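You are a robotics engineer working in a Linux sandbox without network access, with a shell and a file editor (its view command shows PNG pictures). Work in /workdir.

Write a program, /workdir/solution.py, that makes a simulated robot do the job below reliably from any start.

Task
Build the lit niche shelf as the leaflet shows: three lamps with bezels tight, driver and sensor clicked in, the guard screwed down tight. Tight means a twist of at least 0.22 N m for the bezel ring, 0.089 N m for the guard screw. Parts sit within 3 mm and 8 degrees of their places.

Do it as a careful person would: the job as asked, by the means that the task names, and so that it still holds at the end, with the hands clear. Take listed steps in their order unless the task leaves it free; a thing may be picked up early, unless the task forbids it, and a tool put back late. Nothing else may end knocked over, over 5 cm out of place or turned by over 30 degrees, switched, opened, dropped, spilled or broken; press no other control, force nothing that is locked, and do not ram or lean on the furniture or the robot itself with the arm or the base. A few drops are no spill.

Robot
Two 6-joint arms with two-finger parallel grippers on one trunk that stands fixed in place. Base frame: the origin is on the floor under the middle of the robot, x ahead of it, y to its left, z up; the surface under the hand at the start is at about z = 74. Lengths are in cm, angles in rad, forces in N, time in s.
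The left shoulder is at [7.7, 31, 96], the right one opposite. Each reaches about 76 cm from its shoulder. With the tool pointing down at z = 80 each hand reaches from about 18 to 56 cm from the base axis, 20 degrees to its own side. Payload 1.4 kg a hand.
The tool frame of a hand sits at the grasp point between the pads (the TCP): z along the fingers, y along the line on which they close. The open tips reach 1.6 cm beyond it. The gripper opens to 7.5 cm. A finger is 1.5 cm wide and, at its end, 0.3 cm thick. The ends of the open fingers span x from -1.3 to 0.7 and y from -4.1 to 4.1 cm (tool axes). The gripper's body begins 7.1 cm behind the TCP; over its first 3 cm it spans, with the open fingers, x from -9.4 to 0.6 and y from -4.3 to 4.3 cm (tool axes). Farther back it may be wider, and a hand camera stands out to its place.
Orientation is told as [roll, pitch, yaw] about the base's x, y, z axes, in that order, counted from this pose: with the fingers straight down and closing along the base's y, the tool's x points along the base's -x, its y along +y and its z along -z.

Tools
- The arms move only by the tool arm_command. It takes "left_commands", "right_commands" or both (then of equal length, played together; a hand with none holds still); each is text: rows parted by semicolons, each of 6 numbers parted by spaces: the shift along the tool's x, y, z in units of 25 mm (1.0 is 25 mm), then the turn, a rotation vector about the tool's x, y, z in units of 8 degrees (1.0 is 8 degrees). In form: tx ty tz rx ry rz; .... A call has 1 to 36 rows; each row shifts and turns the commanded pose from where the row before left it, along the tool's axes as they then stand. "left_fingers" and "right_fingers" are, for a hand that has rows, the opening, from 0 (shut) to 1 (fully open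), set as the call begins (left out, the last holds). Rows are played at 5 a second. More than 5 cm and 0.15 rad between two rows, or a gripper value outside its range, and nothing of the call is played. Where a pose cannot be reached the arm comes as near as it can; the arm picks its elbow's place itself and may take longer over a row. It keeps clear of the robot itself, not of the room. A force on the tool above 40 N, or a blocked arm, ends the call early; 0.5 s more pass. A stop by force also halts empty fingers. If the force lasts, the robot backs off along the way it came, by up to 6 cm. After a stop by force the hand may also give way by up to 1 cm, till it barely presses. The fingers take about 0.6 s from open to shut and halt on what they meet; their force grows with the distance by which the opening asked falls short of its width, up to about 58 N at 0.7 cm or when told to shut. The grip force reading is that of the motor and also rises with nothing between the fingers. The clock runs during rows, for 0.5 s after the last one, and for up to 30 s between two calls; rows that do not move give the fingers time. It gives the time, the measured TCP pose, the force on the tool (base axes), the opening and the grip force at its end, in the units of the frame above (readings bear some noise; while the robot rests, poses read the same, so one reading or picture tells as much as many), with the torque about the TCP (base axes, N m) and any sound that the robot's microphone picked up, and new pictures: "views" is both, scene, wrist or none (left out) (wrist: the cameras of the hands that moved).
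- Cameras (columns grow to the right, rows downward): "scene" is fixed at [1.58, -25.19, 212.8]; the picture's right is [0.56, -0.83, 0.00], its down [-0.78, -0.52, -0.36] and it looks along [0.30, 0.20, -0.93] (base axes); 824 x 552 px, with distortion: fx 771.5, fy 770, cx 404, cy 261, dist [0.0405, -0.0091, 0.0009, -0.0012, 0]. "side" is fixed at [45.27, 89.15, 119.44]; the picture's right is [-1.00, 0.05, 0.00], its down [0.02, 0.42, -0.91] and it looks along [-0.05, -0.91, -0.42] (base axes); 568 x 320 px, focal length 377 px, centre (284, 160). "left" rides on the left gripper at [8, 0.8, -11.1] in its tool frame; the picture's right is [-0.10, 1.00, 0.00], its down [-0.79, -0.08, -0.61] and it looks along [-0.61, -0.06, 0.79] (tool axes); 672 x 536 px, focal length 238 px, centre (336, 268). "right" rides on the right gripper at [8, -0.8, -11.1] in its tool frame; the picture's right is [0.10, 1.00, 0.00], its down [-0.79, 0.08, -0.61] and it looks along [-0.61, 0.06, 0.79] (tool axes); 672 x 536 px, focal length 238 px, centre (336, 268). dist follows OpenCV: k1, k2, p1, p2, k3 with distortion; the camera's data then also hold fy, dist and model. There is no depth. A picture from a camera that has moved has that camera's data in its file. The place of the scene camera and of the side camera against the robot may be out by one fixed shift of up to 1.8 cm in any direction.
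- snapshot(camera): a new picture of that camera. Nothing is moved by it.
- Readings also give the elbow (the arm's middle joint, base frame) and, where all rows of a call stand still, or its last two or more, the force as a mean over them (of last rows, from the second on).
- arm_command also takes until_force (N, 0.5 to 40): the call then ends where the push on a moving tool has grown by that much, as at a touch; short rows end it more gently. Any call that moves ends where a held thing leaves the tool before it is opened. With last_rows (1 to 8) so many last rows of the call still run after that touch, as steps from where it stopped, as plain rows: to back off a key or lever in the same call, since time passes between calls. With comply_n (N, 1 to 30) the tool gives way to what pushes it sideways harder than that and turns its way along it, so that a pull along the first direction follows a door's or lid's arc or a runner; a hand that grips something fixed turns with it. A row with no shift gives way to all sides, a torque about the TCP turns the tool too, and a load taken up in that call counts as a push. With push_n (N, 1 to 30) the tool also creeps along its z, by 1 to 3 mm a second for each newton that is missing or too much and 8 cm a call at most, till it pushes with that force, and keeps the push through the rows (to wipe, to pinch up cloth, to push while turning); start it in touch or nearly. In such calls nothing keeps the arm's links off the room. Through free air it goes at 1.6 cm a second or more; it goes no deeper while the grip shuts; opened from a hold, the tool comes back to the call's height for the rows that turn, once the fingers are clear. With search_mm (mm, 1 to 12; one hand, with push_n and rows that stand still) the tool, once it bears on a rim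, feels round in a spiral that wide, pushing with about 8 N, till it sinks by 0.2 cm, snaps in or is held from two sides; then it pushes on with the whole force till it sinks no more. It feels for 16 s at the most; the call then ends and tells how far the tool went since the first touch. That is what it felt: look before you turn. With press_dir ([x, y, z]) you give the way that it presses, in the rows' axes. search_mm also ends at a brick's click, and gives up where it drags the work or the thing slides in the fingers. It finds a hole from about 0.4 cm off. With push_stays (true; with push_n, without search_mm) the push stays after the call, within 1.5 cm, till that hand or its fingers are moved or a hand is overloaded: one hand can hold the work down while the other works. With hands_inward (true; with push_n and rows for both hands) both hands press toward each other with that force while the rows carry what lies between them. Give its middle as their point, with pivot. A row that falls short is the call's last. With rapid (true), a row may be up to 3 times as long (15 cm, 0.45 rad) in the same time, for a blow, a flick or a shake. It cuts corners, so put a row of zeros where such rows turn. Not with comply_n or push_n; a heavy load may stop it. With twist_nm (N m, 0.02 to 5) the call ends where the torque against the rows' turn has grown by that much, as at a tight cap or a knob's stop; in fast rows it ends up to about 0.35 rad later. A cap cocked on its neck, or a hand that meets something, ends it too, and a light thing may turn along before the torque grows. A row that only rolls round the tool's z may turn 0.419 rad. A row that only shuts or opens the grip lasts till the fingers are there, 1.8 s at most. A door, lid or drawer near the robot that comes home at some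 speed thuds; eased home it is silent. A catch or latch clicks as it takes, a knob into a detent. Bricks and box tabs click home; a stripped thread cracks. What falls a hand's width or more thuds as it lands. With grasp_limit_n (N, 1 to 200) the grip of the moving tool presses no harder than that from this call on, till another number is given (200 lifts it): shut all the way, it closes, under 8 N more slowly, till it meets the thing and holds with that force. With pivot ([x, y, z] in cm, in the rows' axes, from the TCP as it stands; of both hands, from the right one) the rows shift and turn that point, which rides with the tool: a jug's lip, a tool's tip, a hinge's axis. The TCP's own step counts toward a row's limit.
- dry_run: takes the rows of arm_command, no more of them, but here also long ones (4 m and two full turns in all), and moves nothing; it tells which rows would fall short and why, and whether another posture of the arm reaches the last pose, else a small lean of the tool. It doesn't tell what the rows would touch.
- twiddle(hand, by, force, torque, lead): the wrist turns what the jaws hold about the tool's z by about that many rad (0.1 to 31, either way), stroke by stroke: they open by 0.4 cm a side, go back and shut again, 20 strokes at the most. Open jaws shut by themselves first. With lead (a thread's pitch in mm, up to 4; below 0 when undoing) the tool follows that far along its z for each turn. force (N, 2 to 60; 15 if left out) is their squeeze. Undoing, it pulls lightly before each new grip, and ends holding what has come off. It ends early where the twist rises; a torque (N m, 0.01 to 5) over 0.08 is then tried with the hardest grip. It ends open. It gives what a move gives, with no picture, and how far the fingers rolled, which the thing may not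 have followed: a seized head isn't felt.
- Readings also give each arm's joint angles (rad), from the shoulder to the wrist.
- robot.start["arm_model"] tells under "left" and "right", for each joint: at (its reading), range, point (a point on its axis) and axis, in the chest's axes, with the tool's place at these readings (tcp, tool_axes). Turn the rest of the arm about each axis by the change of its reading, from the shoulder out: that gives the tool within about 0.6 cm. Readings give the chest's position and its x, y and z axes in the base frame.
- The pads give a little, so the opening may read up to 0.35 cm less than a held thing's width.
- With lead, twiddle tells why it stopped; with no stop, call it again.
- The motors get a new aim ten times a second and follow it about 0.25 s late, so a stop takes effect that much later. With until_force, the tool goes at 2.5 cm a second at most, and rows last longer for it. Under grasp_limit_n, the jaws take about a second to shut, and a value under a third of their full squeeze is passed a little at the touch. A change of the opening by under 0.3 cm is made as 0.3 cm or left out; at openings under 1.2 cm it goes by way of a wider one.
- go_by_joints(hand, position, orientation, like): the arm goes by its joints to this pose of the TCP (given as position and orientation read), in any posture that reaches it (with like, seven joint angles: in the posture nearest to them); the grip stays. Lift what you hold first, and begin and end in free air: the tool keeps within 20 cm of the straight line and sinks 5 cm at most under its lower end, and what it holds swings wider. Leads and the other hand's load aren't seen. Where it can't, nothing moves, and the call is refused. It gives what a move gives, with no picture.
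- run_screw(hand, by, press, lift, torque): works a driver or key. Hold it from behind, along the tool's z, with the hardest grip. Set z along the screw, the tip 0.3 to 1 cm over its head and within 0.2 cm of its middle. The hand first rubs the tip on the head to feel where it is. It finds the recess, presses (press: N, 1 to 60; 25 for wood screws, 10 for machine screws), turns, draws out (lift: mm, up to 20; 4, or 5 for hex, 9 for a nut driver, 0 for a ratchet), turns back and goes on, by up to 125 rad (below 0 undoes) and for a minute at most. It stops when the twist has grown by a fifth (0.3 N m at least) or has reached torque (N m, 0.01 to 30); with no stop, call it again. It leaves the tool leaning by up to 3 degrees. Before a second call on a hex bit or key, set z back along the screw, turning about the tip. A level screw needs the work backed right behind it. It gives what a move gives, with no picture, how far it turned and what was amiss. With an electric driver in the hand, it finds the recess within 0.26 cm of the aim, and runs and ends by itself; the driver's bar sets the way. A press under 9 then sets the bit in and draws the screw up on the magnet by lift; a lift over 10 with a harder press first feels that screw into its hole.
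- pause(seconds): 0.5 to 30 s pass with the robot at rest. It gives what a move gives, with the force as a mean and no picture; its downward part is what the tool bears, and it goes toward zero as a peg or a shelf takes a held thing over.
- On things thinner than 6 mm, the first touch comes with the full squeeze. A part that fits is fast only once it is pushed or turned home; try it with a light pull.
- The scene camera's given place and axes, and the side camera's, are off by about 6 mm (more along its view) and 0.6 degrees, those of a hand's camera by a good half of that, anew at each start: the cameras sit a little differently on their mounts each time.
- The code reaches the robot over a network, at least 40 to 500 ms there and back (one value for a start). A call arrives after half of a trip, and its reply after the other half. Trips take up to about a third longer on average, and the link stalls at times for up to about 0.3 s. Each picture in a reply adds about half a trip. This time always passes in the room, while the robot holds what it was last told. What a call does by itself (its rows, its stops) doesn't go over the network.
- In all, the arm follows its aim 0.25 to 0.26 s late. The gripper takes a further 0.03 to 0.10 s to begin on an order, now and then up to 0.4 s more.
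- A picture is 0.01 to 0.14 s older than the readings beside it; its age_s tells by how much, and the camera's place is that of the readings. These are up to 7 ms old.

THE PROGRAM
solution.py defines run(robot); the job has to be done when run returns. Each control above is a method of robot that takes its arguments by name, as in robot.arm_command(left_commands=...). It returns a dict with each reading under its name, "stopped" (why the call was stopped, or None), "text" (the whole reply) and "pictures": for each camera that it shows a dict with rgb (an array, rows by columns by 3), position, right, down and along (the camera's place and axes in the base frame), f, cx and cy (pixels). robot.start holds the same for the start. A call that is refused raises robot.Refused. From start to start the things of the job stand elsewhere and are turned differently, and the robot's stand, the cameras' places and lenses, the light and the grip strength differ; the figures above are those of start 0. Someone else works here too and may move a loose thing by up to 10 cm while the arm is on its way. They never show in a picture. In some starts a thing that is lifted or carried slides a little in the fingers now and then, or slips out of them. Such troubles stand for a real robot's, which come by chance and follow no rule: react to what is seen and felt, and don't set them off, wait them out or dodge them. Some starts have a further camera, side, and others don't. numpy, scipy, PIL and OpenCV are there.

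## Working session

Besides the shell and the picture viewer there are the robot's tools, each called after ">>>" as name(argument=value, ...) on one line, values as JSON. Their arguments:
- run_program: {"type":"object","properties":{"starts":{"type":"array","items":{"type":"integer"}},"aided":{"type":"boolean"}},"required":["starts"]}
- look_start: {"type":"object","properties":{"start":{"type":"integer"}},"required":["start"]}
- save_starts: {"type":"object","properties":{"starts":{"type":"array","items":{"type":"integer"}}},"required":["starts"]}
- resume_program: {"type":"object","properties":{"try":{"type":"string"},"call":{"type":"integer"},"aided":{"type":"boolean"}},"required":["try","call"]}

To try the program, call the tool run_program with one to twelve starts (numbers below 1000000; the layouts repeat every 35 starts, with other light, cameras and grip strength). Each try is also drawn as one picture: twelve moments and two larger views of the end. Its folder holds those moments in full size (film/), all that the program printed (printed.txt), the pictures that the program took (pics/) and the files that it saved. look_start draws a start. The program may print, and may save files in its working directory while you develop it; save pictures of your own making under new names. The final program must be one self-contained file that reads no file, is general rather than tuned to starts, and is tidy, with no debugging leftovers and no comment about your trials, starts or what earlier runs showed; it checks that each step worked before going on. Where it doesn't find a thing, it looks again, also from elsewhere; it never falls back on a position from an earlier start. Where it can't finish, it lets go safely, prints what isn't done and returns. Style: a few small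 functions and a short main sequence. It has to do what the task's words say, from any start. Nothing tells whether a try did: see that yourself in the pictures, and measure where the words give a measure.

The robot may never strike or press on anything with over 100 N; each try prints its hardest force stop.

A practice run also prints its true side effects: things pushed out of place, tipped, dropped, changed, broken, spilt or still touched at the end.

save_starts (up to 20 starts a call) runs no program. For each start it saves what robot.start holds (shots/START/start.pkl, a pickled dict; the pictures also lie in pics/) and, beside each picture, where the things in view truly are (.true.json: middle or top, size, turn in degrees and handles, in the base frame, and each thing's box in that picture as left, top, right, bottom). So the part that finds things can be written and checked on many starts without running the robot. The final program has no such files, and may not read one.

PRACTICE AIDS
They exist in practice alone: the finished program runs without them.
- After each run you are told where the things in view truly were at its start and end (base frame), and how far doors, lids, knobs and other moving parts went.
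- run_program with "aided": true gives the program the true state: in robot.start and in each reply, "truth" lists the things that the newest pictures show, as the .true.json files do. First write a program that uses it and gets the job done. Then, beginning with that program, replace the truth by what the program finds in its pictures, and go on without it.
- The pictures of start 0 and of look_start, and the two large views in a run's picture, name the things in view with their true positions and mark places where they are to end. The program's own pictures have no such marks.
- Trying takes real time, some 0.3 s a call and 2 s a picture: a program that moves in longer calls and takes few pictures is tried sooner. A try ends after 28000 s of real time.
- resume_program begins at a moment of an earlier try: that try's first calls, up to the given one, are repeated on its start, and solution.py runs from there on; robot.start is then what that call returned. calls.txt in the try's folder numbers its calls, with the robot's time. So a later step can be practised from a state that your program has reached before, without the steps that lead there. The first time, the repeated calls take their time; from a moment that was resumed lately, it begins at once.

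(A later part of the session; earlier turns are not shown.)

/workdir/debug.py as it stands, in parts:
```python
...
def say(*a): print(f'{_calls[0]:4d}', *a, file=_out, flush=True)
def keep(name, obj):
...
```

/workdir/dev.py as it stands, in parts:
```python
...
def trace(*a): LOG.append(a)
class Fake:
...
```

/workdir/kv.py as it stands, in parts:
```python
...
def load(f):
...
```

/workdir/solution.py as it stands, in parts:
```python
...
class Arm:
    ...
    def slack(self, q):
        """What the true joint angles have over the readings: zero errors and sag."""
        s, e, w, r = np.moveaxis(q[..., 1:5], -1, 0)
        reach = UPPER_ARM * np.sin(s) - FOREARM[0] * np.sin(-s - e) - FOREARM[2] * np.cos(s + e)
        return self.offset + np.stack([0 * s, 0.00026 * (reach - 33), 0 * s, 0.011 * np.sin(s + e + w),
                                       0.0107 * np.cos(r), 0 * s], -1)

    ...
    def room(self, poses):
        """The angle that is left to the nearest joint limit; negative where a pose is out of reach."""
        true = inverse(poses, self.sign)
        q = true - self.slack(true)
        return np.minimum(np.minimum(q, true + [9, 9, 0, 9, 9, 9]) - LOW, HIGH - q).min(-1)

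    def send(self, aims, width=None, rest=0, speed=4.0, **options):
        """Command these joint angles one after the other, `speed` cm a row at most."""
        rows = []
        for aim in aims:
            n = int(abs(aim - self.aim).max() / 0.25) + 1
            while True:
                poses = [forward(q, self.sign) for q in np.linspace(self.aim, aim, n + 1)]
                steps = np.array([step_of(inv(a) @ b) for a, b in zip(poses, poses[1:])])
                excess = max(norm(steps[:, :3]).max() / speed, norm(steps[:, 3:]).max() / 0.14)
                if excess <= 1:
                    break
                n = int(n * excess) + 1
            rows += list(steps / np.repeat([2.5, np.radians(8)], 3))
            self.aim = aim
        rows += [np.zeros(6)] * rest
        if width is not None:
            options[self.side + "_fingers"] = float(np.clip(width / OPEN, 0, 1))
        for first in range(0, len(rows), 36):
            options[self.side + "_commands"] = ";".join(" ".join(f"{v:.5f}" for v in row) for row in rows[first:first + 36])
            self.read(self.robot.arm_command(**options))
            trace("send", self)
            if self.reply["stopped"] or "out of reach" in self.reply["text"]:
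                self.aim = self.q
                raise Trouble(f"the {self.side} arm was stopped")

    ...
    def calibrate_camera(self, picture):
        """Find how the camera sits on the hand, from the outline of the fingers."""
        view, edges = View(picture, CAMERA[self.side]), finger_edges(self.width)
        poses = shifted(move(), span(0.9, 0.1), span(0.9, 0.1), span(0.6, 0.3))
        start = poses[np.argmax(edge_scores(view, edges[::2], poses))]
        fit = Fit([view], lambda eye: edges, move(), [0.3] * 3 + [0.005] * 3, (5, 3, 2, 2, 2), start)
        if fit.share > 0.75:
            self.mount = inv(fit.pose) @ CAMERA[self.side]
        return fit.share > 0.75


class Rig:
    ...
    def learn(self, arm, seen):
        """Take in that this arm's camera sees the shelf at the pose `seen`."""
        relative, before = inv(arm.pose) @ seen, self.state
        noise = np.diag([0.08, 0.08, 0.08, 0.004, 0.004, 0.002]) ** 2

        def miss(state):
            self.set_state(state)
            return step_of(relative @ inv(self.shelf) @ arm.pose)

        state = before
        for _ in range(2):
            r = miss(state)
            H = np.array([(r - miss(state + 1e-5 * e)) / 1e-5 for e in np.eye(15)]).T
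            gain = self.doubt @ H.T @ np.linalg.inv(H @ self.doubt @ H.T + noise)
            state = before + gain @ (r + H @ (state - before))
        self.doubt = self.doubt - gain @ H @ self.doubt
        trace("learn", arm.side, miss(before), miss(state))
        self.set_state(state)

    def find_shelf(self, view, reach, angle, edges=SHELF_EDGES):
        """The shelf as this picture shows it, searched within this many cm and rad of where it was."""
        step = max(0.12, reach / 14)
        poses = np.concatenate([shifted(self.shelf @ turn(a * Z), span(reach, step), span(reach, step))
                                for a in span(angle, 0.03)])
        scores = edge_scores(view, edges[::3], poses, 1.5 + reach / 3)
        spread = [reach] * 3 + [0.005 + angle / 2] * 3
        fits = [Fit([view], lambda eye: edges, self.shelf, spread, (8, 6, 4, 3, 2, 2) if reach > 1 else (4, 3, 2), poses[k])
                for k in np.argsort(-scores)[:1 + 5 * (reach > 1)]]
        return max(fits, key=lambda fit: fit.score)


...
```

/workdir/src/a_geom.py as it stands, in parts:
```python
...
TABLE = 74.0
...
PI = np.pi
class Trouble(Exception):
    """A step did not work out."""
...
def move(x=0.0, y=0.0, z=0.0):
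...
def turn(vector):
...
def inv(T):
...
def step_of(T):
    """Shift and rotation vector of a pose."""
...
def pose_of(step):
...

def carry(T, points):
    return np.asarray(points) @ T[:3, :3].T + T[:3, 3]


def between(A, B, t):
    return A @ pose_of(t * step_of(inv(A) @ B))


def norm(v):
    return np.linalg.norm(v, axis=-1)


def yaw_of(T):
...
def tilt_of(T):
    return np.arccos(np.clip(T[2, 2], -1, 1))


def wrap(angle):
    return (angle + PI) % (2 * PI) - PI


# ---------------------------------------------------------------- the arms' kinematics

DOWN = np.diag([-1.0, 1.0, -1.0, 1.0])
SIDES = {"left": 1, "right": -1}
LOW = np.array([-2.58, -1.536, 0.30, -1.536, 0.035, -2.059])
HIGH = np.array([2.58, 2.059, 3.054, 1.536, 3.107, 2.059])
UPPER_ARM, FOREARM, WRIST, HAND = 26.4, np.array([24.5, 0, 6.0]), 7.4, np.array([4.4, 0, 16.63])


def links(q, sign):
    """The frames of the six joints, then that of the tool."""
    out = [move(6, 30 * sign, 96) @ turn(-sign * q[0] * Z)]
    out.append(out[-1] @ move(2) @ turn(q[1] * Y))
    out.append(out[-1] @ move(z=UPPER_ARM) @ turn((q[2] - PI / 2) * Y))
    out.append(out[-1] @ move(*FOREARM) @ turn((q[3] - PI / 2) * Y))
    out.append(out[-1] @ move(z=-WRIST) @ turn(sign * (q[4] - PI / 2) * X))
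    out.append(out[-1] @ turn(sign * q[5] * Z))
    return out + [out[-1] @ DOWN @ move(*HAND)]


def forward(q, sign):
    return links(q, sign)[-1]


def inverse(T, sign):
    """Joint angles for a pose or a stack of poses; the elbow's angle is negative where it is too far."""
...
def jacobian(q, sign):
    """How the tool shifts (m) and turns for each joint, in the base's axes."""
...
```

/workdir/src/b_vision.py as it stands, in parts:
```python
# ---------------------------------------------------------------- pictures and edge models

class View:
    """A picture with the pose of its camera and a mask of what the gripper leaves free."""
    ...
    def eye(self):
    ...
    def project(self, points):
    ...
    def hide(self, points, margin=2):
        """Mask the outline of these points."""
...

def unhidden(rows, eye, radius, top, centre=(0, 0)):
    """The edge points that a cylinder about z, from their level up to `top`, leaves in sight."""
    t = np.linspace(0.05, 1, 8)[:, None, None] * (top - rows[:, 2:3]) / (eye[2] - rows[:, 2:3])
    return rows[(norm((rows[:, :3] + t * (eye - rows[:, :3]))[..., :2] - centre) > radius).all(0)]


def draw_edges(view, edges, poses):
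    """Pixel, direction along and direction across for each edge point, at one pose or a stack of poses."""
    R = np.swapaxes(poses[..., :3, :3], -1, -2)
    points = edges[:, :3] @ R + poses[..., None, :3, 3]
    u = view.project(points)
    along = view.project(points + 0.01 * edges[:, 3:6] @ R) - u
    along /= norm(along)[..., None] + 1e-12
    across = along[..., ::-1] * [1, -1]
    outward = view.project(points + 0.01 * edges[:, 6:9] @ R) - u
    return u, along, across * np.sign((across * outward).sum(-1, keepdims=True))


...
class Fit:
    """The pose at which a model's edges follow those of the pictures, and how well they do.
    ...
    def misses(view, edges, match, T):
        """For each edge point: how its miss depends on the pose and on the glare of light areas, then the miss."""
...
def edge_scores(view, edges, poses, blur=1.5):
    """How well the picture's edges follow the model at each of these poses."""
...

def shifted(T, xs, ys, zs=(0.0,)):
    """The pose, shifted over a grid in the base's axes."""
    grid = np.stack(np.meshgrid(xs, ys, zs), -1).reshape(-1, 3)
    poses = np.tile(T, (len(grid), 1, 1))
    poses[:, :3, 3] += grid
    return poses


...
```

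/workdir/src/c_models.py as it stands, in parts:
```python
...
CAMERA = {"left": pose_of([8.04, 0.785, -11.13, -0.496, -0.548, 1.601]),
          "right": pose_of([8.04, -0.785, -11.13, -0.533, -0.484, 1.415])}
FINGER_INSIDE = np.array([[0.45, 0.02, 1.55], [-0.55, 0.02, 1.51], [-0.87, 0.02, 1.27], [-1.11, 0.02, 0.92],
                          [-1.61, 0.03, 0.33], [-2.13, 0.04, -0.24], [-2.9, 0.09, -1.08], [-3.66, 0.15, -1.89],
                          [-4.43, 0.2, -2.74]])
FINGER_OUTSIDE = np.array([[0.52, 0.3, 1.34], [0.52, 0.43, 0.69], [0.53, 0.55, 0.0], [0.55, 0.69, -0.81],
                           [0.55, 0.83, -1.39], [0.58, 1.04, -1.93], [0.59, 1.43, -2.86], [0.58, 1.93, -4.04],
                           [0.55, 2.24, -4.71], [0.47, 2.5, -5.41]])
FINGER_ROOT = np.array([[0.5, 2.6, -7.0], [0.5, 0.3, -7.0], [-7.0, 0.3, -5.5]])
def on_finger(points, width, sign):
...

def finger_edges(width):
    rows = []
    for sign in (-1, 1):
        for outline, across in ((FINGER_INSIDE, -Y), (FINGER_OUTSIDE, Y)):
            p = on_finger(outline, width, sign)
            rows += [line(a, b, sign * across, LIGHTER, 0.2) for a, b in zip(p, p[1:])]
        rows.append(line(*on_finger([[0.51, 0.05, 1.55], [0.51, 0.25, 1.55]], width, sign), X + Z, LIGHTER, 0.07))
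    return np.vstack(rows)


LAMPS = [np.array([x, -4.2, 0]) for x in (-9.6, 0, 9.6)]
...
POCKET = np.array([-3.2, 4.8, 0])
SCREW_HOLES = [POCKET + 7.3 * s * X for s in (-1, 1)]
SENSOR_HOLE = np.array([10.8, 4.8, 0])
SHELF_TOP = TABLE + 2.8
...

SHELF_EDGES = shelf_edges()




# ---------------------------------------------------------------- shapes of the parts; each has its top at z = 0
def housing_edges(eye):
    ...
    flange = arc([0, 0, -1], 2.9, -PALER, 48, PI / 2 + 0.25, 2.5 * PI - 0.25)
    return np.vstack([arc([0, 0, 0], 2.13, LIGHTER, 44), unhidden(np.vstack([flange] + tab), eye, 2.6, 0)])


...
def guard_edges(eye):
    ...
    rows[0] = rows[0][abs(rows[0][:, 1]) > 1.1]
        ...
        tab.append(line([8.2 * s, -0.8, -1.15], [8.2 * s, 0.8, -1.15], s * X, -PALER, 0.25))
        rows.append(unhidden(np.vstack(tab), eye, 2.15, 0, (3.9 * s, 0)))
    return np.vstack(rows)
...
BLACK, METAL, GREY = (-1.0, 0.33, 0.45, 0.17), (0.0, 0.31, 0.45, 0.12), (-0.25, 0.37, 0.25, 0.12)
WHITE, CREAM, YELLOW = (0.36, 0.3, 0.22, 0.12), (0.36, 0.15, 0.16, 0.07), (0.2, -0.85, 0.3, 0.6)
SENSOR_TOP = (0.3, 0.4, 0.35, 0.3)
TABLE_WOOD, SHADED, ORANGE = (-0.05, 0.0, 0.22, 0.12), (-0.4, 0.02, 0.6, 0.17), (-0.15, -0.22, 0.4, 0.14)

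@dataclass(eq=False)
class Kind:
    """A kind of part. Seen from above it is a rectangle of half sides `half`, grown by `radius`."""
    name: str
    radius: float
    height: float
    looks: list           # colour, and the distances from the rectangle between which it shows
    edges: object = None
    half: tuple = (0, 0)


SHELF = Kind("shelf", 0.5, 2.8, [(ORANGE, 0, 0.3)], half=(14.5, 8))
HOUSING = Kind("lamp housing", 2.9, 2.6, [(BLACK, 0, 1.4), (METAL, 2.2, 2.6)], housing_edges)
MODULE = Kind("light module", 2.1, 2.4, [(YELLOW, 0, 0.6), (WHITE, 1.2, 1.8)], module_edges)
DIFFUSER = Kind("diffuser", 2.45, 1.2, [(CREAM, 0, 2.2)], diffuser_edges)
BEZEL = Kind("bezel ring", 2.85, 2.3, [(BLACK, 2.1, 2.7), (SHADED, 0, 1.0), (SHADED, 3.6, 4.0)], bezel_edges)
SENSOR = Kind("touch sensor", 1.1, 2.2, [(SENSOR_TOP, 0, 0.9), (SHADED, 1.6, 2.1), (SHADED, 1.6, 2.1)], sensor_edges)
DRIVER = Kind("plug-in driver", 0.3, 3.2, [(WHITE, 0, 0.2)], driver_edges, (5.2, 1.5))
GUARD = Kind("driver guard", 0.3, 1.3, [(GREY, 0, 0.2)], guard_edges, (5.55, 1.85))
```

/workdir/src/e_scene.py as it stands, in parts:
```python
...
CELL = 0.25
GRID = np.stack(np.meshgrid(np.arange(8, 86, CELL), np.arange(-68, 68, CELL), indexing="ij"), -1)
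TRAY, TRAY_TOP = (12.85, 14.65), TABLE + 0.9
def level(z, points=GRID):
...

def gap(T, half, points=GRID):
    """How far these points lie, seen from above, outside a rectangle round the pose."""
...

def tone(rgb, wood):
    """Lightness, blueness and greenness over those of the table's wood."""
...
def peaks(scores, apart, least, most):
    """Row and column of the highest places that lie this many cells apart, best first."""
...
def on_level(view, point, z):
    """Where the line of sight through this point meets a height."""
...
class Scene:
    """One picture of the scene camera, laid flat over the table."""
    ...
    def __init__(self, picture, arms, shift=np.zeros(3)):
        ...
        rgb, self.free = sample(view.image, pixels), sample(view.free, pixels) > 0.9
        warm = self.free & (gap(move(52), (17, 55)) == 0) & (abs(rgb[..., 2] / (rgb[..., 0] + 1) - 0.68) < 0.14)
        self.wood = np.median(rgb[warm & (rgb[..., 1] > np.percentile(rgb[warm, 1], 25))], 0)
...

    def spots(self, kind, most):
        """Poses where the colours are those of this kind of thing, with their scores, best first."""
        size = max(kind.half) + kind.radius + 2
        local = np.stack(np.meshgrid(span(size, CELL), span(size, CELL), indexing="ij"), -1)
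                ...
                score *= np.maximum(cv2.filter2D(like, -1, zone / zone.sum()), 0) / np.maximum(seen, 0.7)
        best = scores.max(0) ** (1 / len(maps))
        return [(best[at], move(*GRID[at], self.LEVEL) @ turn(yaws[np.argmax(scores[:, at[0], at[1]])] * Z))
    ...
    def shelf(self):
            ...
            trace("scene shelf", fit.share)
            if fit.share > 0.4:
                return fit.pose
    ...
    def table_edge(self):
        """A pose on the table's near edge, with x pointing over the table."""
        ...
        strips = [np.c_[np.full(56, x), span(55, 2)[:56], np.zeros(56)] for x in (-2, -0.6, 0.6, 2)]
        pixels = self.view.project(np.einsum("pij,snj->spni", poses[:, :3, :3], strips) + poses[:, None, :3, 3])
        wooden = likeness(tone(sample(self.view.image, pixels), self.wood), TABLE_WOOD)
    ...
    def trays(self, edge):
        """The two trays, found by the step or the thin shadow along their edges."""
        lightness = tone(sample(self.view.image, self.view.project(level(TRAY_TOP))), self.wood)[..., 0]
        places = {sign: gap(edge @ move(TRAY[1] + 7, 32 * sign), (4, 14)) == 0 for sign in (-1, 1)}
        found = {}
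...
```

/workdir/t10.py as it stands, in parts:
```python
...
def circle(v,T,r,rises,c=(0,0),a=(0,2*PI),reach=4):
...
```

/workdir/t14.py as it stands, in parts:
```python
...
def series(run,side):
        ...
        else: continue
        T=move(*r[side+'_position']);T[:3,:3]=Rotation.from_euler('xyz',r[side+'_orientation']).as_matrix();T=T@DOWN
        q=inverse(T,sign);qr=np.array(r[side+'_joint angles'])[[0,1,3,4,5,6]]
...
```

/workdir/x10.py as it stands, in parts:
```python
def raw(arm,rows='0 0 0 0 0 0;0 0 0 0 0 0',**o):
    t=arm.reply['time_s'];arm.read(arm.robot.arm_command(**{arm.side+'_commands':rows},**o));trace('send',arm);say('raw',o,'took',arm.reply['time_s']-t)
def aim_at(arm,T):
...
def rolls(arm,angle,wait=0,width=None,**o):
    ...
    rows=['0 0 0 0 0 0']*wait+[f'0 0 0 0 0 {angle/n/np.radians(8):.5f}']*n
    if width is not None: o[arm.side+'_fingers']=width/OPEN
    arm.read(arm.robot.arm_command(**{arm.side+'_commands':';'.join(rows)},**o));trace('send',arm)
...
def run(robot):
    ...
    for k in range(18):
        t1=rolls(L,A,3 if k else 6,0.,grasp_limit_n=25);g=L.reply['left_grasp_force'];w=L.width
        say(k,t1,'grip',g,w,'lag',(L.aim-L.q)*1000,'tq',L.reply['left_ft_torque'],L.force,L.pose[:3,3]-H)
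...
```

View /workdir/v/a.png

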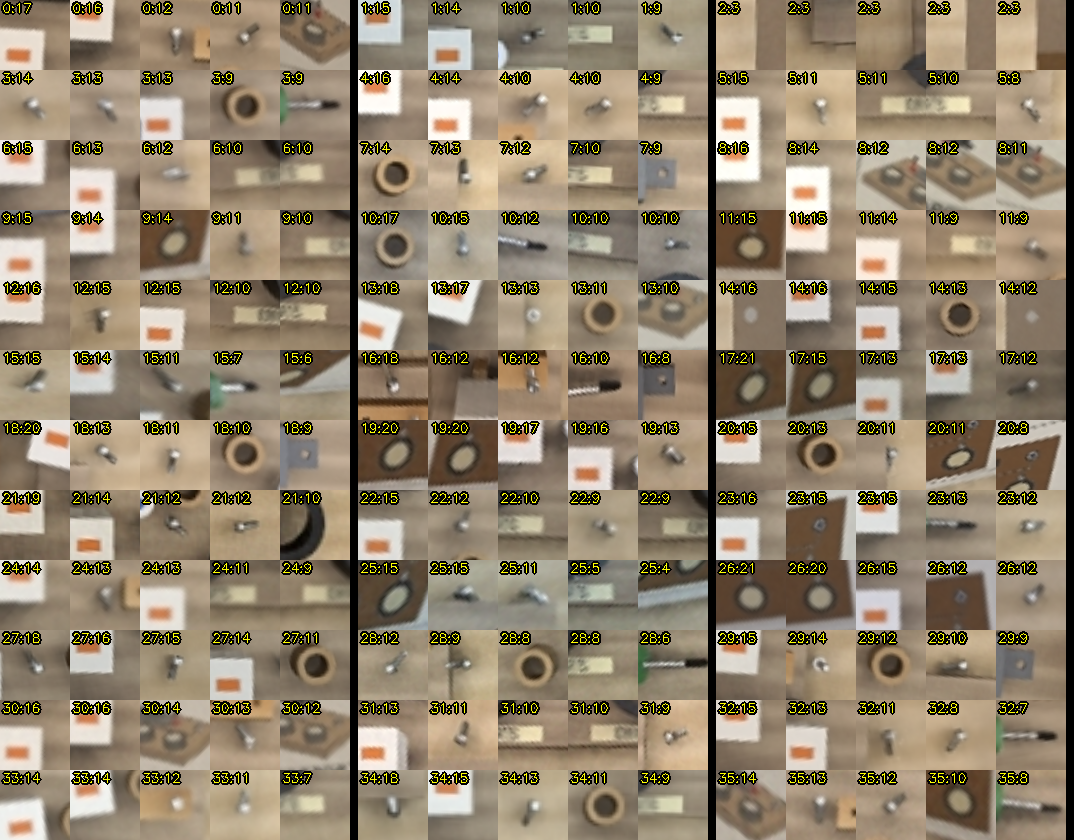

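```bash
cd /workdir; cp -r src src_old; python3 - <<'E'
s=open('src/a_geom.py').read()
s=s.replace('''def norm(v):''','''def raised(T, height):
    return move(z=height) @ T


def norm(v):''')
s=s.replace('''def carry(T, points):
    return np.asarray(points) @ T[:3, :3].T + T[:3, 3]
''','''def carry(T, points):
    return np.asarray(points) @ T[:3, :3].T + T[:3, 3]


def carry_all(poses, points):
    return points @ np.swapaxes(poses[..., :3, :3], -1, -2) + poses[..., None, :3, 3]
''')
s=s.replace("return np.arccos(np.clip(T[2, 2], -1, 1))","return np.arccos(np.clip(T[..., 2, 2], -1, 1))")
s=s.replace('''def wrap(angle):
    return (angle + PI) % (2 * PI) - PI
''','''def wrap(angle):
    return (angle + PI) % (2 * PI) - PI


def span(reach, step):
    n = round(reach / step)
    return np.arange(-n, n + 1) * step


def shifted(T, xs, ys, zs=(0.0,)):
    """The pose, shifted over a grid in the base's axes."""
    grid = np.stack(np.meshgrid(xs, ys, zs), -1).reshape(-1, 3)
    poses = np.tile(T, (len(grid), 1, 1))
    poses[:, :3, 3] += grid
    return poses


def gap(T, half, points):
    """How far these points lie, seen from above, outside a rectangle round the pose."""
    c, s = np.cos(yaw_of(T)), np.sin(yaw_of(T))
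    return norm(np.maximum(abs((points[..., :2] - T[:2, 3]) @ [[c, -s], [s, c]]) - half, 0))


def hand_at(point, yaw, tilt=0.0):
    """The tool at this point, fingers down, turned by `yaw` and then tilted so that its camera sinks."""
    return move(*point) @ turn(yaw * Z) @ turn(-tilt * Y) @ DOWN
''')
open('src/a_geom.py','w').write(s)
s=open('src/b_vision.py').read()
s=s[:s.index('def shifted(')]
a=s.index('def unhidden');b=s.index('def draw_edges')
s=s[:a]+'''def placed(T, edges):
    return np.c_[carry(T, edges[:, :3]), edges[:, 3:6] @ T[:3, :3].T, edges[:, 6:9] @ T[:3, :3].T, edges[:, 9:]]


def unhidden(edges, eye, T, half, radius):
    """The edge points that an upright prism with its top at `T` leaves in sight."""
    t = np.linspace(0.05, 1, 8)[:, None, None] * (T[2, 3] - edges[:, 2:3]) / (eye[2] - edges[:, 2:3])
    return edges[((gap(T, half, edges[:, :3] + t * (eye - edges[:, :3])) > radius) | (t[..., 0] < 0)).all(0)]


'''+s[b:]
s=s.replace("points = edges[:, :3] @ R + poses[..., None, :3, 3]","points = carry_all(poses, edges[:, :3])")
open('src/b_vision.py','w').write(s)
s=open('src/c_models.py').read()
s=s.replace("unhidden(np.vstack([flange] + tab), eye, 2.6, 0)","unhidden(np.vstack([flange] + tab), eye, move(), 0, 2.6)")
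s=s.replace("unhidden(np.vstack(tab), eye, 2.15, 0, (3.9 * s, 0))","unhidden(np.vstack(tab), eye, move(), (5.85, 2.15), 0.1)")
s=s.replace("SHELF_EDGES = shelf_edges()\n\n\n\n","SHELF_EDGES = shelf_edges()\n\n")
s=s.replace('''def finger_edges(width):''','''def hand_points(width):
    """Points on the fingers, the gripper's body and its camera."""
    sides = ((1.55, -0.55, 0.3), (1.0, -1.05, 0.4), (0.2, -1.7, 0.55), (-1.1, -2.9, 0.8), (-2.8, -4.4, 1.4), (-5.5, -7, 2.5))
    finger = [p for z, x, y in sides for p in ([0.53, y, z], [x, 0.25, z], [0.53, 0, z])]
    body = [[x, y, -7.1] for x in (-9.4, -4.4, 0.6) for y in (-4.3, 0, 4.3)]
    camera = [[x, y, z] for x, z in ((9.3, -11.8), (6.6, -10.2)) for y in (-2.2, 0, 2.2)]
    return np.vstack([on_finger(finger, width, 1), on_finger(finger, width, -1), body, camera])


def finger_edges(width):''')
s=s[:s.index('@dataclass(eq=False)\nclass Kind')]+'''@dataclass(eq=False)
class Kind:
    """A kind of part. Seen from above it is a rectangle of half sides `half`, grown by `radius`."""
    name: str
    radius: float
    height: float
    looks: list             # colours, each with the distances from the rectangle between which it shows
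    edges: object
    width: float            # between the pads
    depth: float            # how far the fingers reach down its sides
    seats: list = ()        # where its top belongs on the shelf
    entry: float = 0.0      # how far it sinks after it has found its hole
    ways: int = 0           # in how many turns it fits; 0 for all
    half: tuple = (0, 0)
    handles: tuple = ((0, 0),)
    weight: float = 0.0

    def outline(self):
        a = np.arange(16) * PI / 8 + 0.01
        out = np.c_[np.cos(a), np.sin(a)]
        rim = np.c_[self.radius * out + np.sign(out) * self.half, 0 * a]
        return np.r_[rim, rim - self.height * Z]


def over(points, height):
    return [move(*point + height * Z) for point in points]


SHELF = Kind("shelf", 0.5, 2.8, [(ORANGE, 0, 0.3)], lambda eye: SHELF_EDGES, 4.68, 1.0,
             ways=1, half=(14.5, 8), handles=((0.1, 0.7),), weight=8.0)
HOUSING = Kind("lamp housing", 2.9, 2.6, [(BLACK, 0, 1.4), (METAL, 2.2, 2.6)], housing_edges, 4.88, 0.75,
               over(LAMPS, 1.2), 1.4, ways=1)
MODULE = Kind("light module", 2.1, 2.4, [(YELLOW, 0, 0.6), (WHITE, 1.2, 1.8)], module_edges, 4.1, 0.75,
              over(LAMPS, 2.1), 1.5, ways=2)
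DIFFUSER = Kind("diffuser", 2.45, 1.2, [(CREAM, 0, 2.2)], diffuser_edges, 4.76, 0.8, over(LAMPS, 2.4), 0.9)
BEZEL = Kind("bezel ring", 2.85, 2.3, [(BLACK, 2.1, 2.7), (SHADED, 0, 1.0), (SHADED, 3.6, 4.0)], bezel_edges, 5.62, 1.2,
             over(LAMPS, 2.7), 2.0)
SENSOR = Kind("touch sensor", 1.1, 2.2, [(SENSOR_TOP, 0, 0.9), (SHADED, 1.6, 2.1), (SHADED, 1.6, 2.1)], sensor_edges,
              2.05, 0.55, over([SENSOR_HOLE], 1.0), 1.2)
DRIVER = Kind("plug-in driver", 0.3, 3.2, [(WHITE, 0, 0.2)], driver_edges, 3.55, 0.8, over([POCKET], 1.0), 2.2,
              ways=1, half=(5.2, 1.5), handles=((2.0, 0), (0, 0)))
GUARD = Kind("driver guard", 0.3, 1.3, [(GREY, 0, 0.2)], guard_edges, 4.25, 0.95, over([POCKET], 1.3), 1.0,
             ways=2, half=(5.55, 1.85), handles=((0, 0), (3, 0), (-3, 0)))
SCREW = Kind("guard screw", 0.4, 1.31, [], None, 0.8, 0.5, over(SCREW_HOLES, 0.46), 1.0)
PARTS = [HOUSING, MODULE, DIFFUSER, BEZEL, SENSOR, DRIVER, GUARD, SCREW]


@dataclass(eq=False)
class Part:
    kind: Kind
    pose: np.ndarray


'''
open('src/c_models.py','w').write(s)
E
cat > src/d_arm.py <<'E'
# ---------------------------------------------------------------- one arm

OPEN = 7.5
CLEAR = 81.3
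STIFFNESS = np.array([80.0, 80.0, 80.0, 10.0, 10.0, 10.0])
BACKLASH = np.array([1.7, 0, 0, 0, 0, 0.5]) / 1000


class Arm:
    """An arm with soft joints. `q` are its joints as read, `aim` as commanded, `pose` is where the tool truly is."""

    def __init__(self, robot, side):
        self.robot, self.side, self.sign = robot, side, SIDES[side]
        self.shoulder = np.array([6.0, 30 * self.sign])
        self.offset, self.mount = np.zeros(6), CAMERA[side]
        self.q, self.play, self.bias = None, np.zeros(6), np.zeros(6)
        self.load = None        # what it holds, as a part whose pose is in the tool's frame
        self.weight = 0.0
        self.parked = False
        self.read(robot.start)
        self.aim = self.q

    def read(self, reply):
        tool = move(*reply[self.side + "_position"])
        tool[:3, :3] = Rotation.from_euler("xyz", reply[self.side + "_orientation"]).as_matrix()
        q = inverse(tool @ DOWN, self.sign)
        if self.q is not None:
            self.play = np.clip(self.play + self.q - q, -BACKLASH, BACKLASH)
        self.q, self.reply = q, reply
        self.width, self.squeeze = reply[self.side + "_width"], reply[self.side + "_grasp_force"]

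    def slack(self, q):
        """What the true joint angles have over the readings: zero errors and sag."""
        s, e, w, r = np.moveaxis(q[..., 1:5], -1, 0)
        reach = UPPER_ARM * np.sin(s) - FOREARM[0] * np.sin(-s - e) - FOREARM[2] * np.cos(s + e)
        return self.offset + np.stack([0 * s, 0.00026 * (reach - 33), 0 * s, 0.011 * np.sin(s + e + w),
                                       0.0107 * np.cos(r), 0 * s], -1)

    @property
    def joints(self):
        return self.q + self.slack(self.q) + self.play

    @property
    def pose(self):
        return forward(self.joints, self.sign)

    def room(self, poses):
        """The angle that is left to the nearest joint limit; negative where a pose is out of reach."""
        true = inverse(poses, self.sign)
        q = true - self.slack(true)
        return np.minimum(np.minimum(q, true + [9, 9, 0, 9, 9, 9]) - LOW, HIGH - q).min(-1)

    def within_reach(self, T):
        """The pose, drawn toward the shoulder as far as is needed."""
        back = np.r_[self.shoulder - T[:2, 3], 0] / norm(self.shoulder - T[:2, 3])
        while inverse(T, self.sign)[2] < 0.45 and norm(self.shoulder - T[:2, 3]) > 20:
            T = move(*0.2 * back) @ T
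        return T

    def aim_at(self, T, push=0.0):
        """The joint command that brings the tool to a pose, where it then pushes down with this many N."""
        true = inverse(move(*T[:3, 3]) @ pose_of(self.bias) @ move(*-T[:3, 3]) @ T, self.sign)
        true[2] = max(true[2], 0.245)
        bend = jacobian(true, self.sign)[2] * (self.weight - push) / STIFFNESS
        return np.clip(true - self.slack(true) + bend, LOW + 0.005, HIGH - 0.005)

    def send(self, aims, width=None, rest=0, **options):
        """Command these joint angles one after the other."""
        rows = []
        for aim in aims:
            n = int(abs(aim - self.aim).max() / 0.25) + 1
            while True:
                poses = [forward(q, self.sign) for q in np.linspace(self.aim, aim, n + 1)]
                steps = np.array([step_of(inv(a) @ b) for a, b in zip(poses, poses[1:])])
                excess = max(norm(steps[:, :3]).max() / 4, norm(steps[:, 3:]).max() / 0.14)
                if excess <= 1:
                    break
                n = int(n * excess) + 1
            rows += list(steps)
            self.aim = aim
        self.run_rows(rows + [np.zeros(6)] * rest, width, **options)

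    def run_rows(self, rows, width=None, **options):
        self.parked = False
        if width is not None:
            options[self.side + "_fingers"] = float(np.clip(width / OPEN, 0, 1))
        rows = [" ".join(f"{v:.6f}" for v in row / np.repeat([2.5, np.radians(8)], 3)) for row in rows]
        for first in range(0, len(rows), 36):
            self.read(self.robot.arm_command(**{self.side + "_commands": ";".join(rows[first:first + 36])}, **options))
            trace("send", self)
            if self.reply["stopped"] or "out of reach" in self.reply["text"]:
                self.aim = self.q
                raise Trouble(f"the {self.side} arm was stopped")

    def straight(self, goal, step=2.0, **options):
        here = self.pose
        whole = step_of(inv(here) @ goal)
        n = int(max(norm(whole[:3]) / step, norm(whole[3:]) / 0.1)) + 1
        self.send([self.aim_at(between(here, goal, t)) for t in np.arange(1, n + 1) / n], **options)

    def aloft(self, T):
        """The pose, raised till the hand and its load clear all that stands on the table."""
        points = hand_points(self.width)
        if self.load:
            points = np.r_[points, carry(self.load.pose, self.load.kind.outline())]
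        return self.within_reach(raised(T, max(0, CLEAR - carry(T, points)[:, 2].min())))

    def travel(self, goal, **options):
        """Go up, across and down."""
        here = self.pose
        whole = step_of(inv(here) @ goal)
        if norm(whole[3:]) < 0.1 and norm((goal - here)[:2, 3]) < 2.5 and goal[2, 3] > here[2, 3] - 1:
            return self.straight(goal, **options)
        ends = [inverse(self.aloft(T), self.sign) for T in (here, goal)]
        path = [self.aloft(forward(q, self.sign)) for q in np.linspace(*ends, int(abs(ends[1] - ends[0]).max() / 0.11) + 2)]
        path = [path[0]] * int(path[0][2, 3] > here[2, 3] + 1) + path + [path[-1]] * int(path[-1][2, 3] > goal[2, 3] + 1)
        self.bias = self.bias / 2
        self.send([self.aim_at(T) for T in path + [goal]], **options)

    def lower(self, goal, height=1.0, **options):
        """Come down on a pose from above, always in the same way; gives the tool's miss."""
        heights = np.r_[height, np.linspace(height, 0, round(height / 0.55) + 1)]
        self.send([self.aim_at(raised(goal, z)) for z in heights], **options)
        pose = self.pose
        return np.r_[(pose - goal)[:3, 3], goal[:3, :3] @ step_of(inv(goal) @ pose)[3:]]

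    def rehearse(self, goal, within=0.05, tries=3):
        """Come down in free air, to learn by how much the tool misses."""
        for k in range(tries):
            miss = self.lower(goal)
            trace("rehearse", miss * [10, 10, 10, 57, 57, 57])
            good = norm(miss[:3] * [1, 1, 0.5]) < within
            self.bias = self.bias - np.clip(miss, -1, 1) * np.repeat([0.9, 0.6], 3) / (1 + 0.6 * k + good)
            if good:
                break

    def press(self, force, at=None, rest=1, **options):
        self.send([self.aim_at(self.pose if at is None else at, force)], rest=rest, **options)

    def grip(self, width, rest=2, **options):
        self.send([], width=width, rest=rest, **options)

    def park(self):
        """Go out of the scene camera's way. The move by joints also makes the commanded pose known."""
        if not self.parked:
            goal = hand_at([22, 50 * self.sign, 92], 0.8 * self.sign)
            if self.pose[2, 3] < 90:
                self.travel(raised(goal, -1))
            angles = Rotation.from_matrix((goal @ DOWN)[:3, :3]).as_euler("xyz")
            self.read(self.robot.go_by_joints(hand=self.side, position=goal[:3, 3].tolist(), orientation=angles.tolist()))
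            self.aim, self.bias, self.parked = inverse(goal, self.sign), np.zeros(6), True

    def viewpoint(self, point, swing=0.0, height=6.0):
        """A pose from which the hand's camera sees this point well."""
        way = point[:2] - self.shoulder
        tilt = np.clip((norm(way) - 45) / 38, 0, 0.6)
        return self.within_reach(hand_at(point + height * Z, np.arctan2(way[1], way[0]) + swing, tilt))

    def look(self):
        view = View(self.robot.snapshot(camera=self.side)["pictures"][self.side], self.pose @ self.mount)
        for sign in (-1, 1):
            for part in (np.r_[FINGER_INSIDE[:6], FINGER_OUTSIDE[:5]],
                         np.r_[FINGER_INSIDE[4:], FINGER_OUTSIDE[4:], FINGER_ROOT]):
                view.hide(carry(self.pose, on_finger(part, self.width, sign)))
        view.hide(carry(self.pose, [[x, y, -6.2] for x in (0.3, -40) for y in (-7, 7)] + [[6, y, -14] for y in (-7, 7)]))
        return view

    def outline(self):
        """Sets of points whose hulls cover the arm."""
        frames, cube = links(self.joints, self.sign), shifted(move(), *[(-4.5, 4.5)] * 3)[:, :3, 3]
        limbs = [np.r_[frames[a][:3, 3] + cube, frames[b][:3, 3] + cube] for a, b in ((0, 2), (2, 3), (3, 5))]
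        return limbs + [carry(self.pose, [[x, y, z] for x, z in ((1, 2), (-10, -6), (11, -10), (0, -18)) for y in (-5.5, 5.5)])]

    def calibrate_camera(self, picture):
        """Find how the camera sits on the hand, from the outline of the fingers."""
        view, edges = View(picture, CAMERA[self.side]), finger_edges(self.width)
        poses = shifted(move(), span(0.9, 0.1), span(0.9, 0.1), span(0.6, 0.3))
        start = poses[np.argmax(edge_scores(view, edges[::2], poses))]
        fit = Fit([view], lambda eye: edges, move(), [0.3] * 3 + [0.005] * 3, (5, 3, 2, 2, 2), start)
        trace("camera", self.side, fit.share, step_of(fit.pose))
        if fit.share > 0.75:
            self.mount = inv(fit.pose) @ CAMERA[self.side]
        return fit.share > 0.75


E
python3 - <<'E'
s=open('/workdir/src/e_scene.py').read()
a=s.index('def gap(');b=s.index('def tone(')
s=s[:a]+'''def disc(radius):
    return cv2.getStructuringElement(cv2.MORPH_ELLIPSE, (2 * round(radius / CELL) + 1,) * 2)


'''+s[b:]
s=s.replace("gap(move(52), (17, 55))","gap(move(52), (17, 55), GRID)").replace("(4, 14)) == 0","(4, 14), GRID) == 0")
s=s.replace("if fit.share > 0.4:","if fit.share > 0.5:")
s=s.replace('''    def spots(self, kind, most):
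        """Poses where the colours are those of this kind of thing, with their scores, best first."""
''','''    def clutter(self):
        """Where something other than wood stands."""
        odd = ((self.tones[..., 1] > 0.2) | (self.tones[..., 0] < -0.7)) & self.free
        return cv2.morphologyEx(odd.astype(np.uint8), cv2.MORPH_OPEN, disc(0.75))

    def specks(self):
        """How much each cell looks like a small bit of metal that lies alone on wood."""
        around = [(cv2.medianBlur(np.clip(100 * self.tones[..., k] + 128, 0, 255).astype(np.uint8), 13) - 128.0) / 100
                  for k in (0, 1)]
        lighter, bluer = self.tones[..., 0] - around[0], self.tones[..., 1] - np.maximum(around[1], -0.03)
        metal = cv2.GaussianBlur(np.maximum(bluer, 0) + 0.25 * abs(lighter) * (bluer > 0.02), (0, 0), 1.2)
        ring = cv2.circle(np.zeros((19, 19)), (9, 9), 6, 1, 2)
        bare = cv2.erode((self.free & (self.clutter() == 0) & (around[0] > -0.65)).astype(np.uint8), disc(1.0))
        return (metal - 3 * cv2.filter2D(metal, -1, ring / ring.sum())) * bare

    def spots(self, kind, most, where=True):
        """Poses where the colours are those of this kind of thing, with their scores, best first."""
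        if kind is SCREW:
            scores = 6 * self.specks() * where
            return [(scores[at], move(*GRID[at], self.LEVEL)) for at in peaks(scores, 1.0 / CELL, 0.2, most)]
''')
s=s.replace("best = scores.max(0) ** (1 / len(maps))","best = scores.max(0) ** (1 / len(maps)) * where")
s=s.replace("pixels = self.view.project(np.einsum(\"pij,snj->spni\", poses[:, :3, :3], strips) + poses[:, None, :3, 3])","pixels = self.view.project(np.array([carry_all(poses, strip) for strip in strips]))")
open('/workdir/src/e_scene.py','w').write(s.rstrip('\n')+'\n\n\n')
E
cat > src/f_rig.py <<'E'
# ---------------------------------------------------------------- both arms and what is known of the table

class Rig:
    """The arms, the shelf and the parts. A Kalman filter over the joints' zero errors and the shelf's place
    ties the arms and the cameras together."""

    def __init__(self, robot):
        self.robot = robot
        self.arms = [Arm(robot, side) for side in SIDES]
        self.state = np.zeros(15)
        self.doubt = np.diag(np.radians([0.7, 0.7, 0.8, 2, 2, 3] * 2 + [0, 0, 0]) ** 2)
        self.scene_shift = np.zeros(3)
        self.fitted = []        # parts on the shelf, with their poses in its frame
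        self.loose = []         # what the scene camera takes for parts, the likeliest first
        self.edge = self.trays = self.clutter = None

    @property
    def shelf(self):
        return move(*self.state[12:14], SHELF_TOP) @ turn(self.state[14] * Z)

    def put_shelf(self, T, shift, angle):
        self.state[12:] = *T[:2, 3], yaw_of(T)
        self.doubt[12:], self.doubt[:, 12:] = 0, 0
        self.doubt[12:, 12:] = np.diag([shift, shift, angle]) ** 2

    def set_state(self, state):
        self.state = state
        self.arms[0].offset, self.arms[1].offset = state[:6], state[6:12]

    def learn(self, arm, seen):
        """Take in that this arm's camera sees the shelf at the pose `seen`."""
        relative, before = inv(arm.pose) @ seen, self.state
        noise = np.diag([0.08, 0.08, 0.08, 0.004, 0.004, 0.002]) ** 2
        self.doubt += np.diag([0.0015] * 12 + [0.1, 0.1, 0.005]) ** 2

        def miss(state):
            self.set_state(state)
            return step_of(relative @ inv(self.shelf) @ arm.pose)

        state = before
        for _ in range(2):
            r = miss(state)
            H = np.array([(r - miss(state + 1e-5 * e)) / 1e-5 for e in np.eye(15)]).T
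            gain = self.doubt @ H.T @ np.linalg.inv(H @ self.doubt @ H.T + noise)
            state = before + gain @ (r + H @ (state - before))
        self.doubt = self.doubt - gain @ H @ self.doubt
        trace("learn", arm.side, miss(before) * [10, 10, 10, 57, 57, 57], miss(state) * [10, 10, 10, 57, 57, 57])
        self.set_state(state)

    def shelf_edges(self, eye):
        """The edges of the shelf and of the parts on it, as far as they are in sight."""
        edges = SHELF_EDGES
        for part in self.fitted:
            if part.kind is not SCREW:
                edges = unhidden(edges, eye, part.pose, part.kind.half, part.kind.radius + 0.15)
                edges = np.r_[edges, placed(part.pose, part.kind.edges(carry(inv(part.pose), eye)))]
        return edges

    def find_shelf(self, view, reach, angle):
        """The shelf as this picture shows it, searched within this many cm and rad of where it was."""
        step = max(0.12, reach / 14)
        poses = np.concatenate([shifted(self.shelf @ turn(a * Z), span(reach, step), span(reach, step))
                                for a in span(angle, 0.03)])
        scores = edge_scores(view, self.shelf_edges(carry(inv(self.shelf), view.eye))[::3], poses, 1.5 + reach / 3)
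        spread = [reach] * 3 + [0.005 + angle / 2] * 3
        fits = [Fit([view], self.shelf_edges, self.shelf, spread, (8, 6, 4, 3, 2, 2) if reach > 1.5 else (4, 3, 2), poses[k])
                for k in np.argsort(-scores)[:1 + 5 * (reach > 1.5)]]
        return max(fits, key=lambda fit: fit.score)

    def sight_shelf(self, arm):
        """Look at the shelf with this arm's camera and learn from it; gives the picture."""
        view = arm.look()
        if arm.load:
            view.hide(carry(arm.pose @ arm.load.pose, arm.load.kind.outline()), 4)
        for reach, angle in ((1.2, 0.03), (3, 0.12)):
            fit = self.find_shelf(view, reach, angle)
            trace("shelf", reach, fit.count, round(fit.share, 2))
            if fit.share > 0.6 and fit.count > 60:
                self.learn(arm, fit.pose)
                view.pose = arm.pose @ arm.mount
                return view
        raise Trouble("the shelf is not where it was")

    def nearest(self, point):
        return min(self.arms, key=lambda arm: norm(point[:2] - arm.shoulder))

    def use(self, arm):
        """Have the other arm stand aside."""
        for other in self.arms:
            if other is not arm:
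                other.park()
        return arm

    def scene(self):
        self.use(None)
        return Scene(self.robot.snapshot(camera="scene")["pictures"]["scene"], self.arms, self.scene_shift)

    def calibrate(self):
        """Find the shelf and the table, and learn the arms' and the cameras' errors."""
        for arm in self.arms:
            arm.calibrate_camera(self.robot.start["pictures"][arm.side])
        scene = self.scene()
        seen = scene.shelf()
        self.put_shelf(seen, 1.5, 0.015)
        for arm in self.arms:
            for swing in (0.0, -0.7, 0.7):
                self.use(arm).travel(arm.viewpoint(self.shelf[:3, 3], swing * arm.sign, 8))
                self.sight_shelf(arm)
        self.scene_shift = (self.shelf - seen)[:3, 3]
        self.edge = move(*self.scene_shift) @ scene.table_edge()
        self.trays = [move(*self.scene_shift) @ T for T in scene.trays(scene.table_edge())]

    def wanted(self, kind):
        return len(kind.seats) - sum(part.kind is kind for part in self.fitted)

    def surface(self, point):
        """The height of what lies under a point: shelf, tray or table."""
        if gap(self.shelf, SHELF.half, point) == 0:
            return SHELF_TOP
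        return TRAY_TOP if any(gap(T, TRAY[::-1], point) == 0 for T in self.trays) else TABLE

    def survey(self):
        """See with the scene camera where the loose parts may be."""
        scene = self.scene()
        where = carry(inv(self.edge), level(TABLE))[..., 0] > 0.5
        for part in self.fitted:
            where &= gap(self.shelf @ part.pose, part.kind.half, GRID) > part.kind.radius + 0.5
        self.loose, self.clutter = [], scene.clutter() * where * (gap(self.shelf, SHELF.half, GRID) > 2.5)
        for kind in filter(self.wanted, PARTS):
            for score, T in scene.spots(kind, self.wanted(kind) + (6 if kind is SCREW else 2), where):
                height = 0.5 if kind is SCREW else kind.height
                T[:3, 3] = on_level(scene.view, T[:3, 3], self.surface(T[:3, 3]) + height)
                self.loose.append(Part(kind, T))
                self.loose[-1].score = score
        for part in self.likely():
            self.clutter *= gap(part.pose, part.kind.half, GRID) > part.kind.radius + 2
        return scene

    def likely(self):
        return [part for kind in PARTS for part in [p for p in self.loose if p.kind is kind][:self.wanted(kind)]]


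E
cat > x11.py <<'E'
def run(robot):
    QUIET.update(['rehearse'])
    rig=Rig(robot);rig.calibrate();say('state',np.degrees(rig.state[:12]),rig.state[12:],rig.scene_shift)
    scene=rig.survey();keep('scene',(scene.view.__dict__,[(p.kind.name,p.pose,p.score) for p in rig.loose],rig.edge,rig.trays,rig.shelf,rig.state))
    parts=[p for p in rig.likely() if p.kind is not SCREW]
    big=[p for p in parts]
    parts+=[p for p in rig.loose if p.kind is SCREW and p.pose[1,3]<0 and all(gap(b.pose,b.kind.half,p.pose[:3,3])>b.kind.radius+1 for b in big)][:4]
    for p in sorted(parts,key=lambda p:p.pose[1,3]):
        c=p.pose[:3,3];arm=rig.use(rig.nearest(c))
        try:
            arm.travel(arm.viewpoint(c,0,4.5 if p.kind is SCREW else 6))
            v=arm.look();keep('view',({k:x for k,x in v.__dict__.items() if k!='image'},p.kind.name,p.pose,_calls[0],arm.side,arm.pose))
            say(p.kind.name,c,round(float(p.score),2),arm.reply['time_s'])
        except Trouble as e: say('trouble',e)
    rig.use(None)
E
cat > b.sh <<'E'
#!/bin/bash
cd /workdir && python3 build.py "$1" $2 $3
E
sed -i 's/rgb = cv2.imdecode/rgb = cv2.imdecode/' debug.py; ./b.sh x11.py; python3 - <<'E'
from dev import *
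rig=Rig(Fake(0));a=rig.arms[0];T=a.viewpoint(np.array([70,30,75.]));print(T,a.room(T),a.aim_at(T),a.aloft(T)[:3,3])
E
df -h /workdir | tail -1
```

```text
[[-0.878  0.     0.479 66.2  ]
 [ 0.     1.     0.    30.   ]
 [-0.479  0.    -0.878 81.   ]
 [ 0.     0.     0.     1.   ]] 0.19635100247751086 [ 0.     1.28   0.496  0.855  1.571 -0.   ] [65.8   30.    82.914]
/dev/vda        252G  4.3G   77G   6% /
```

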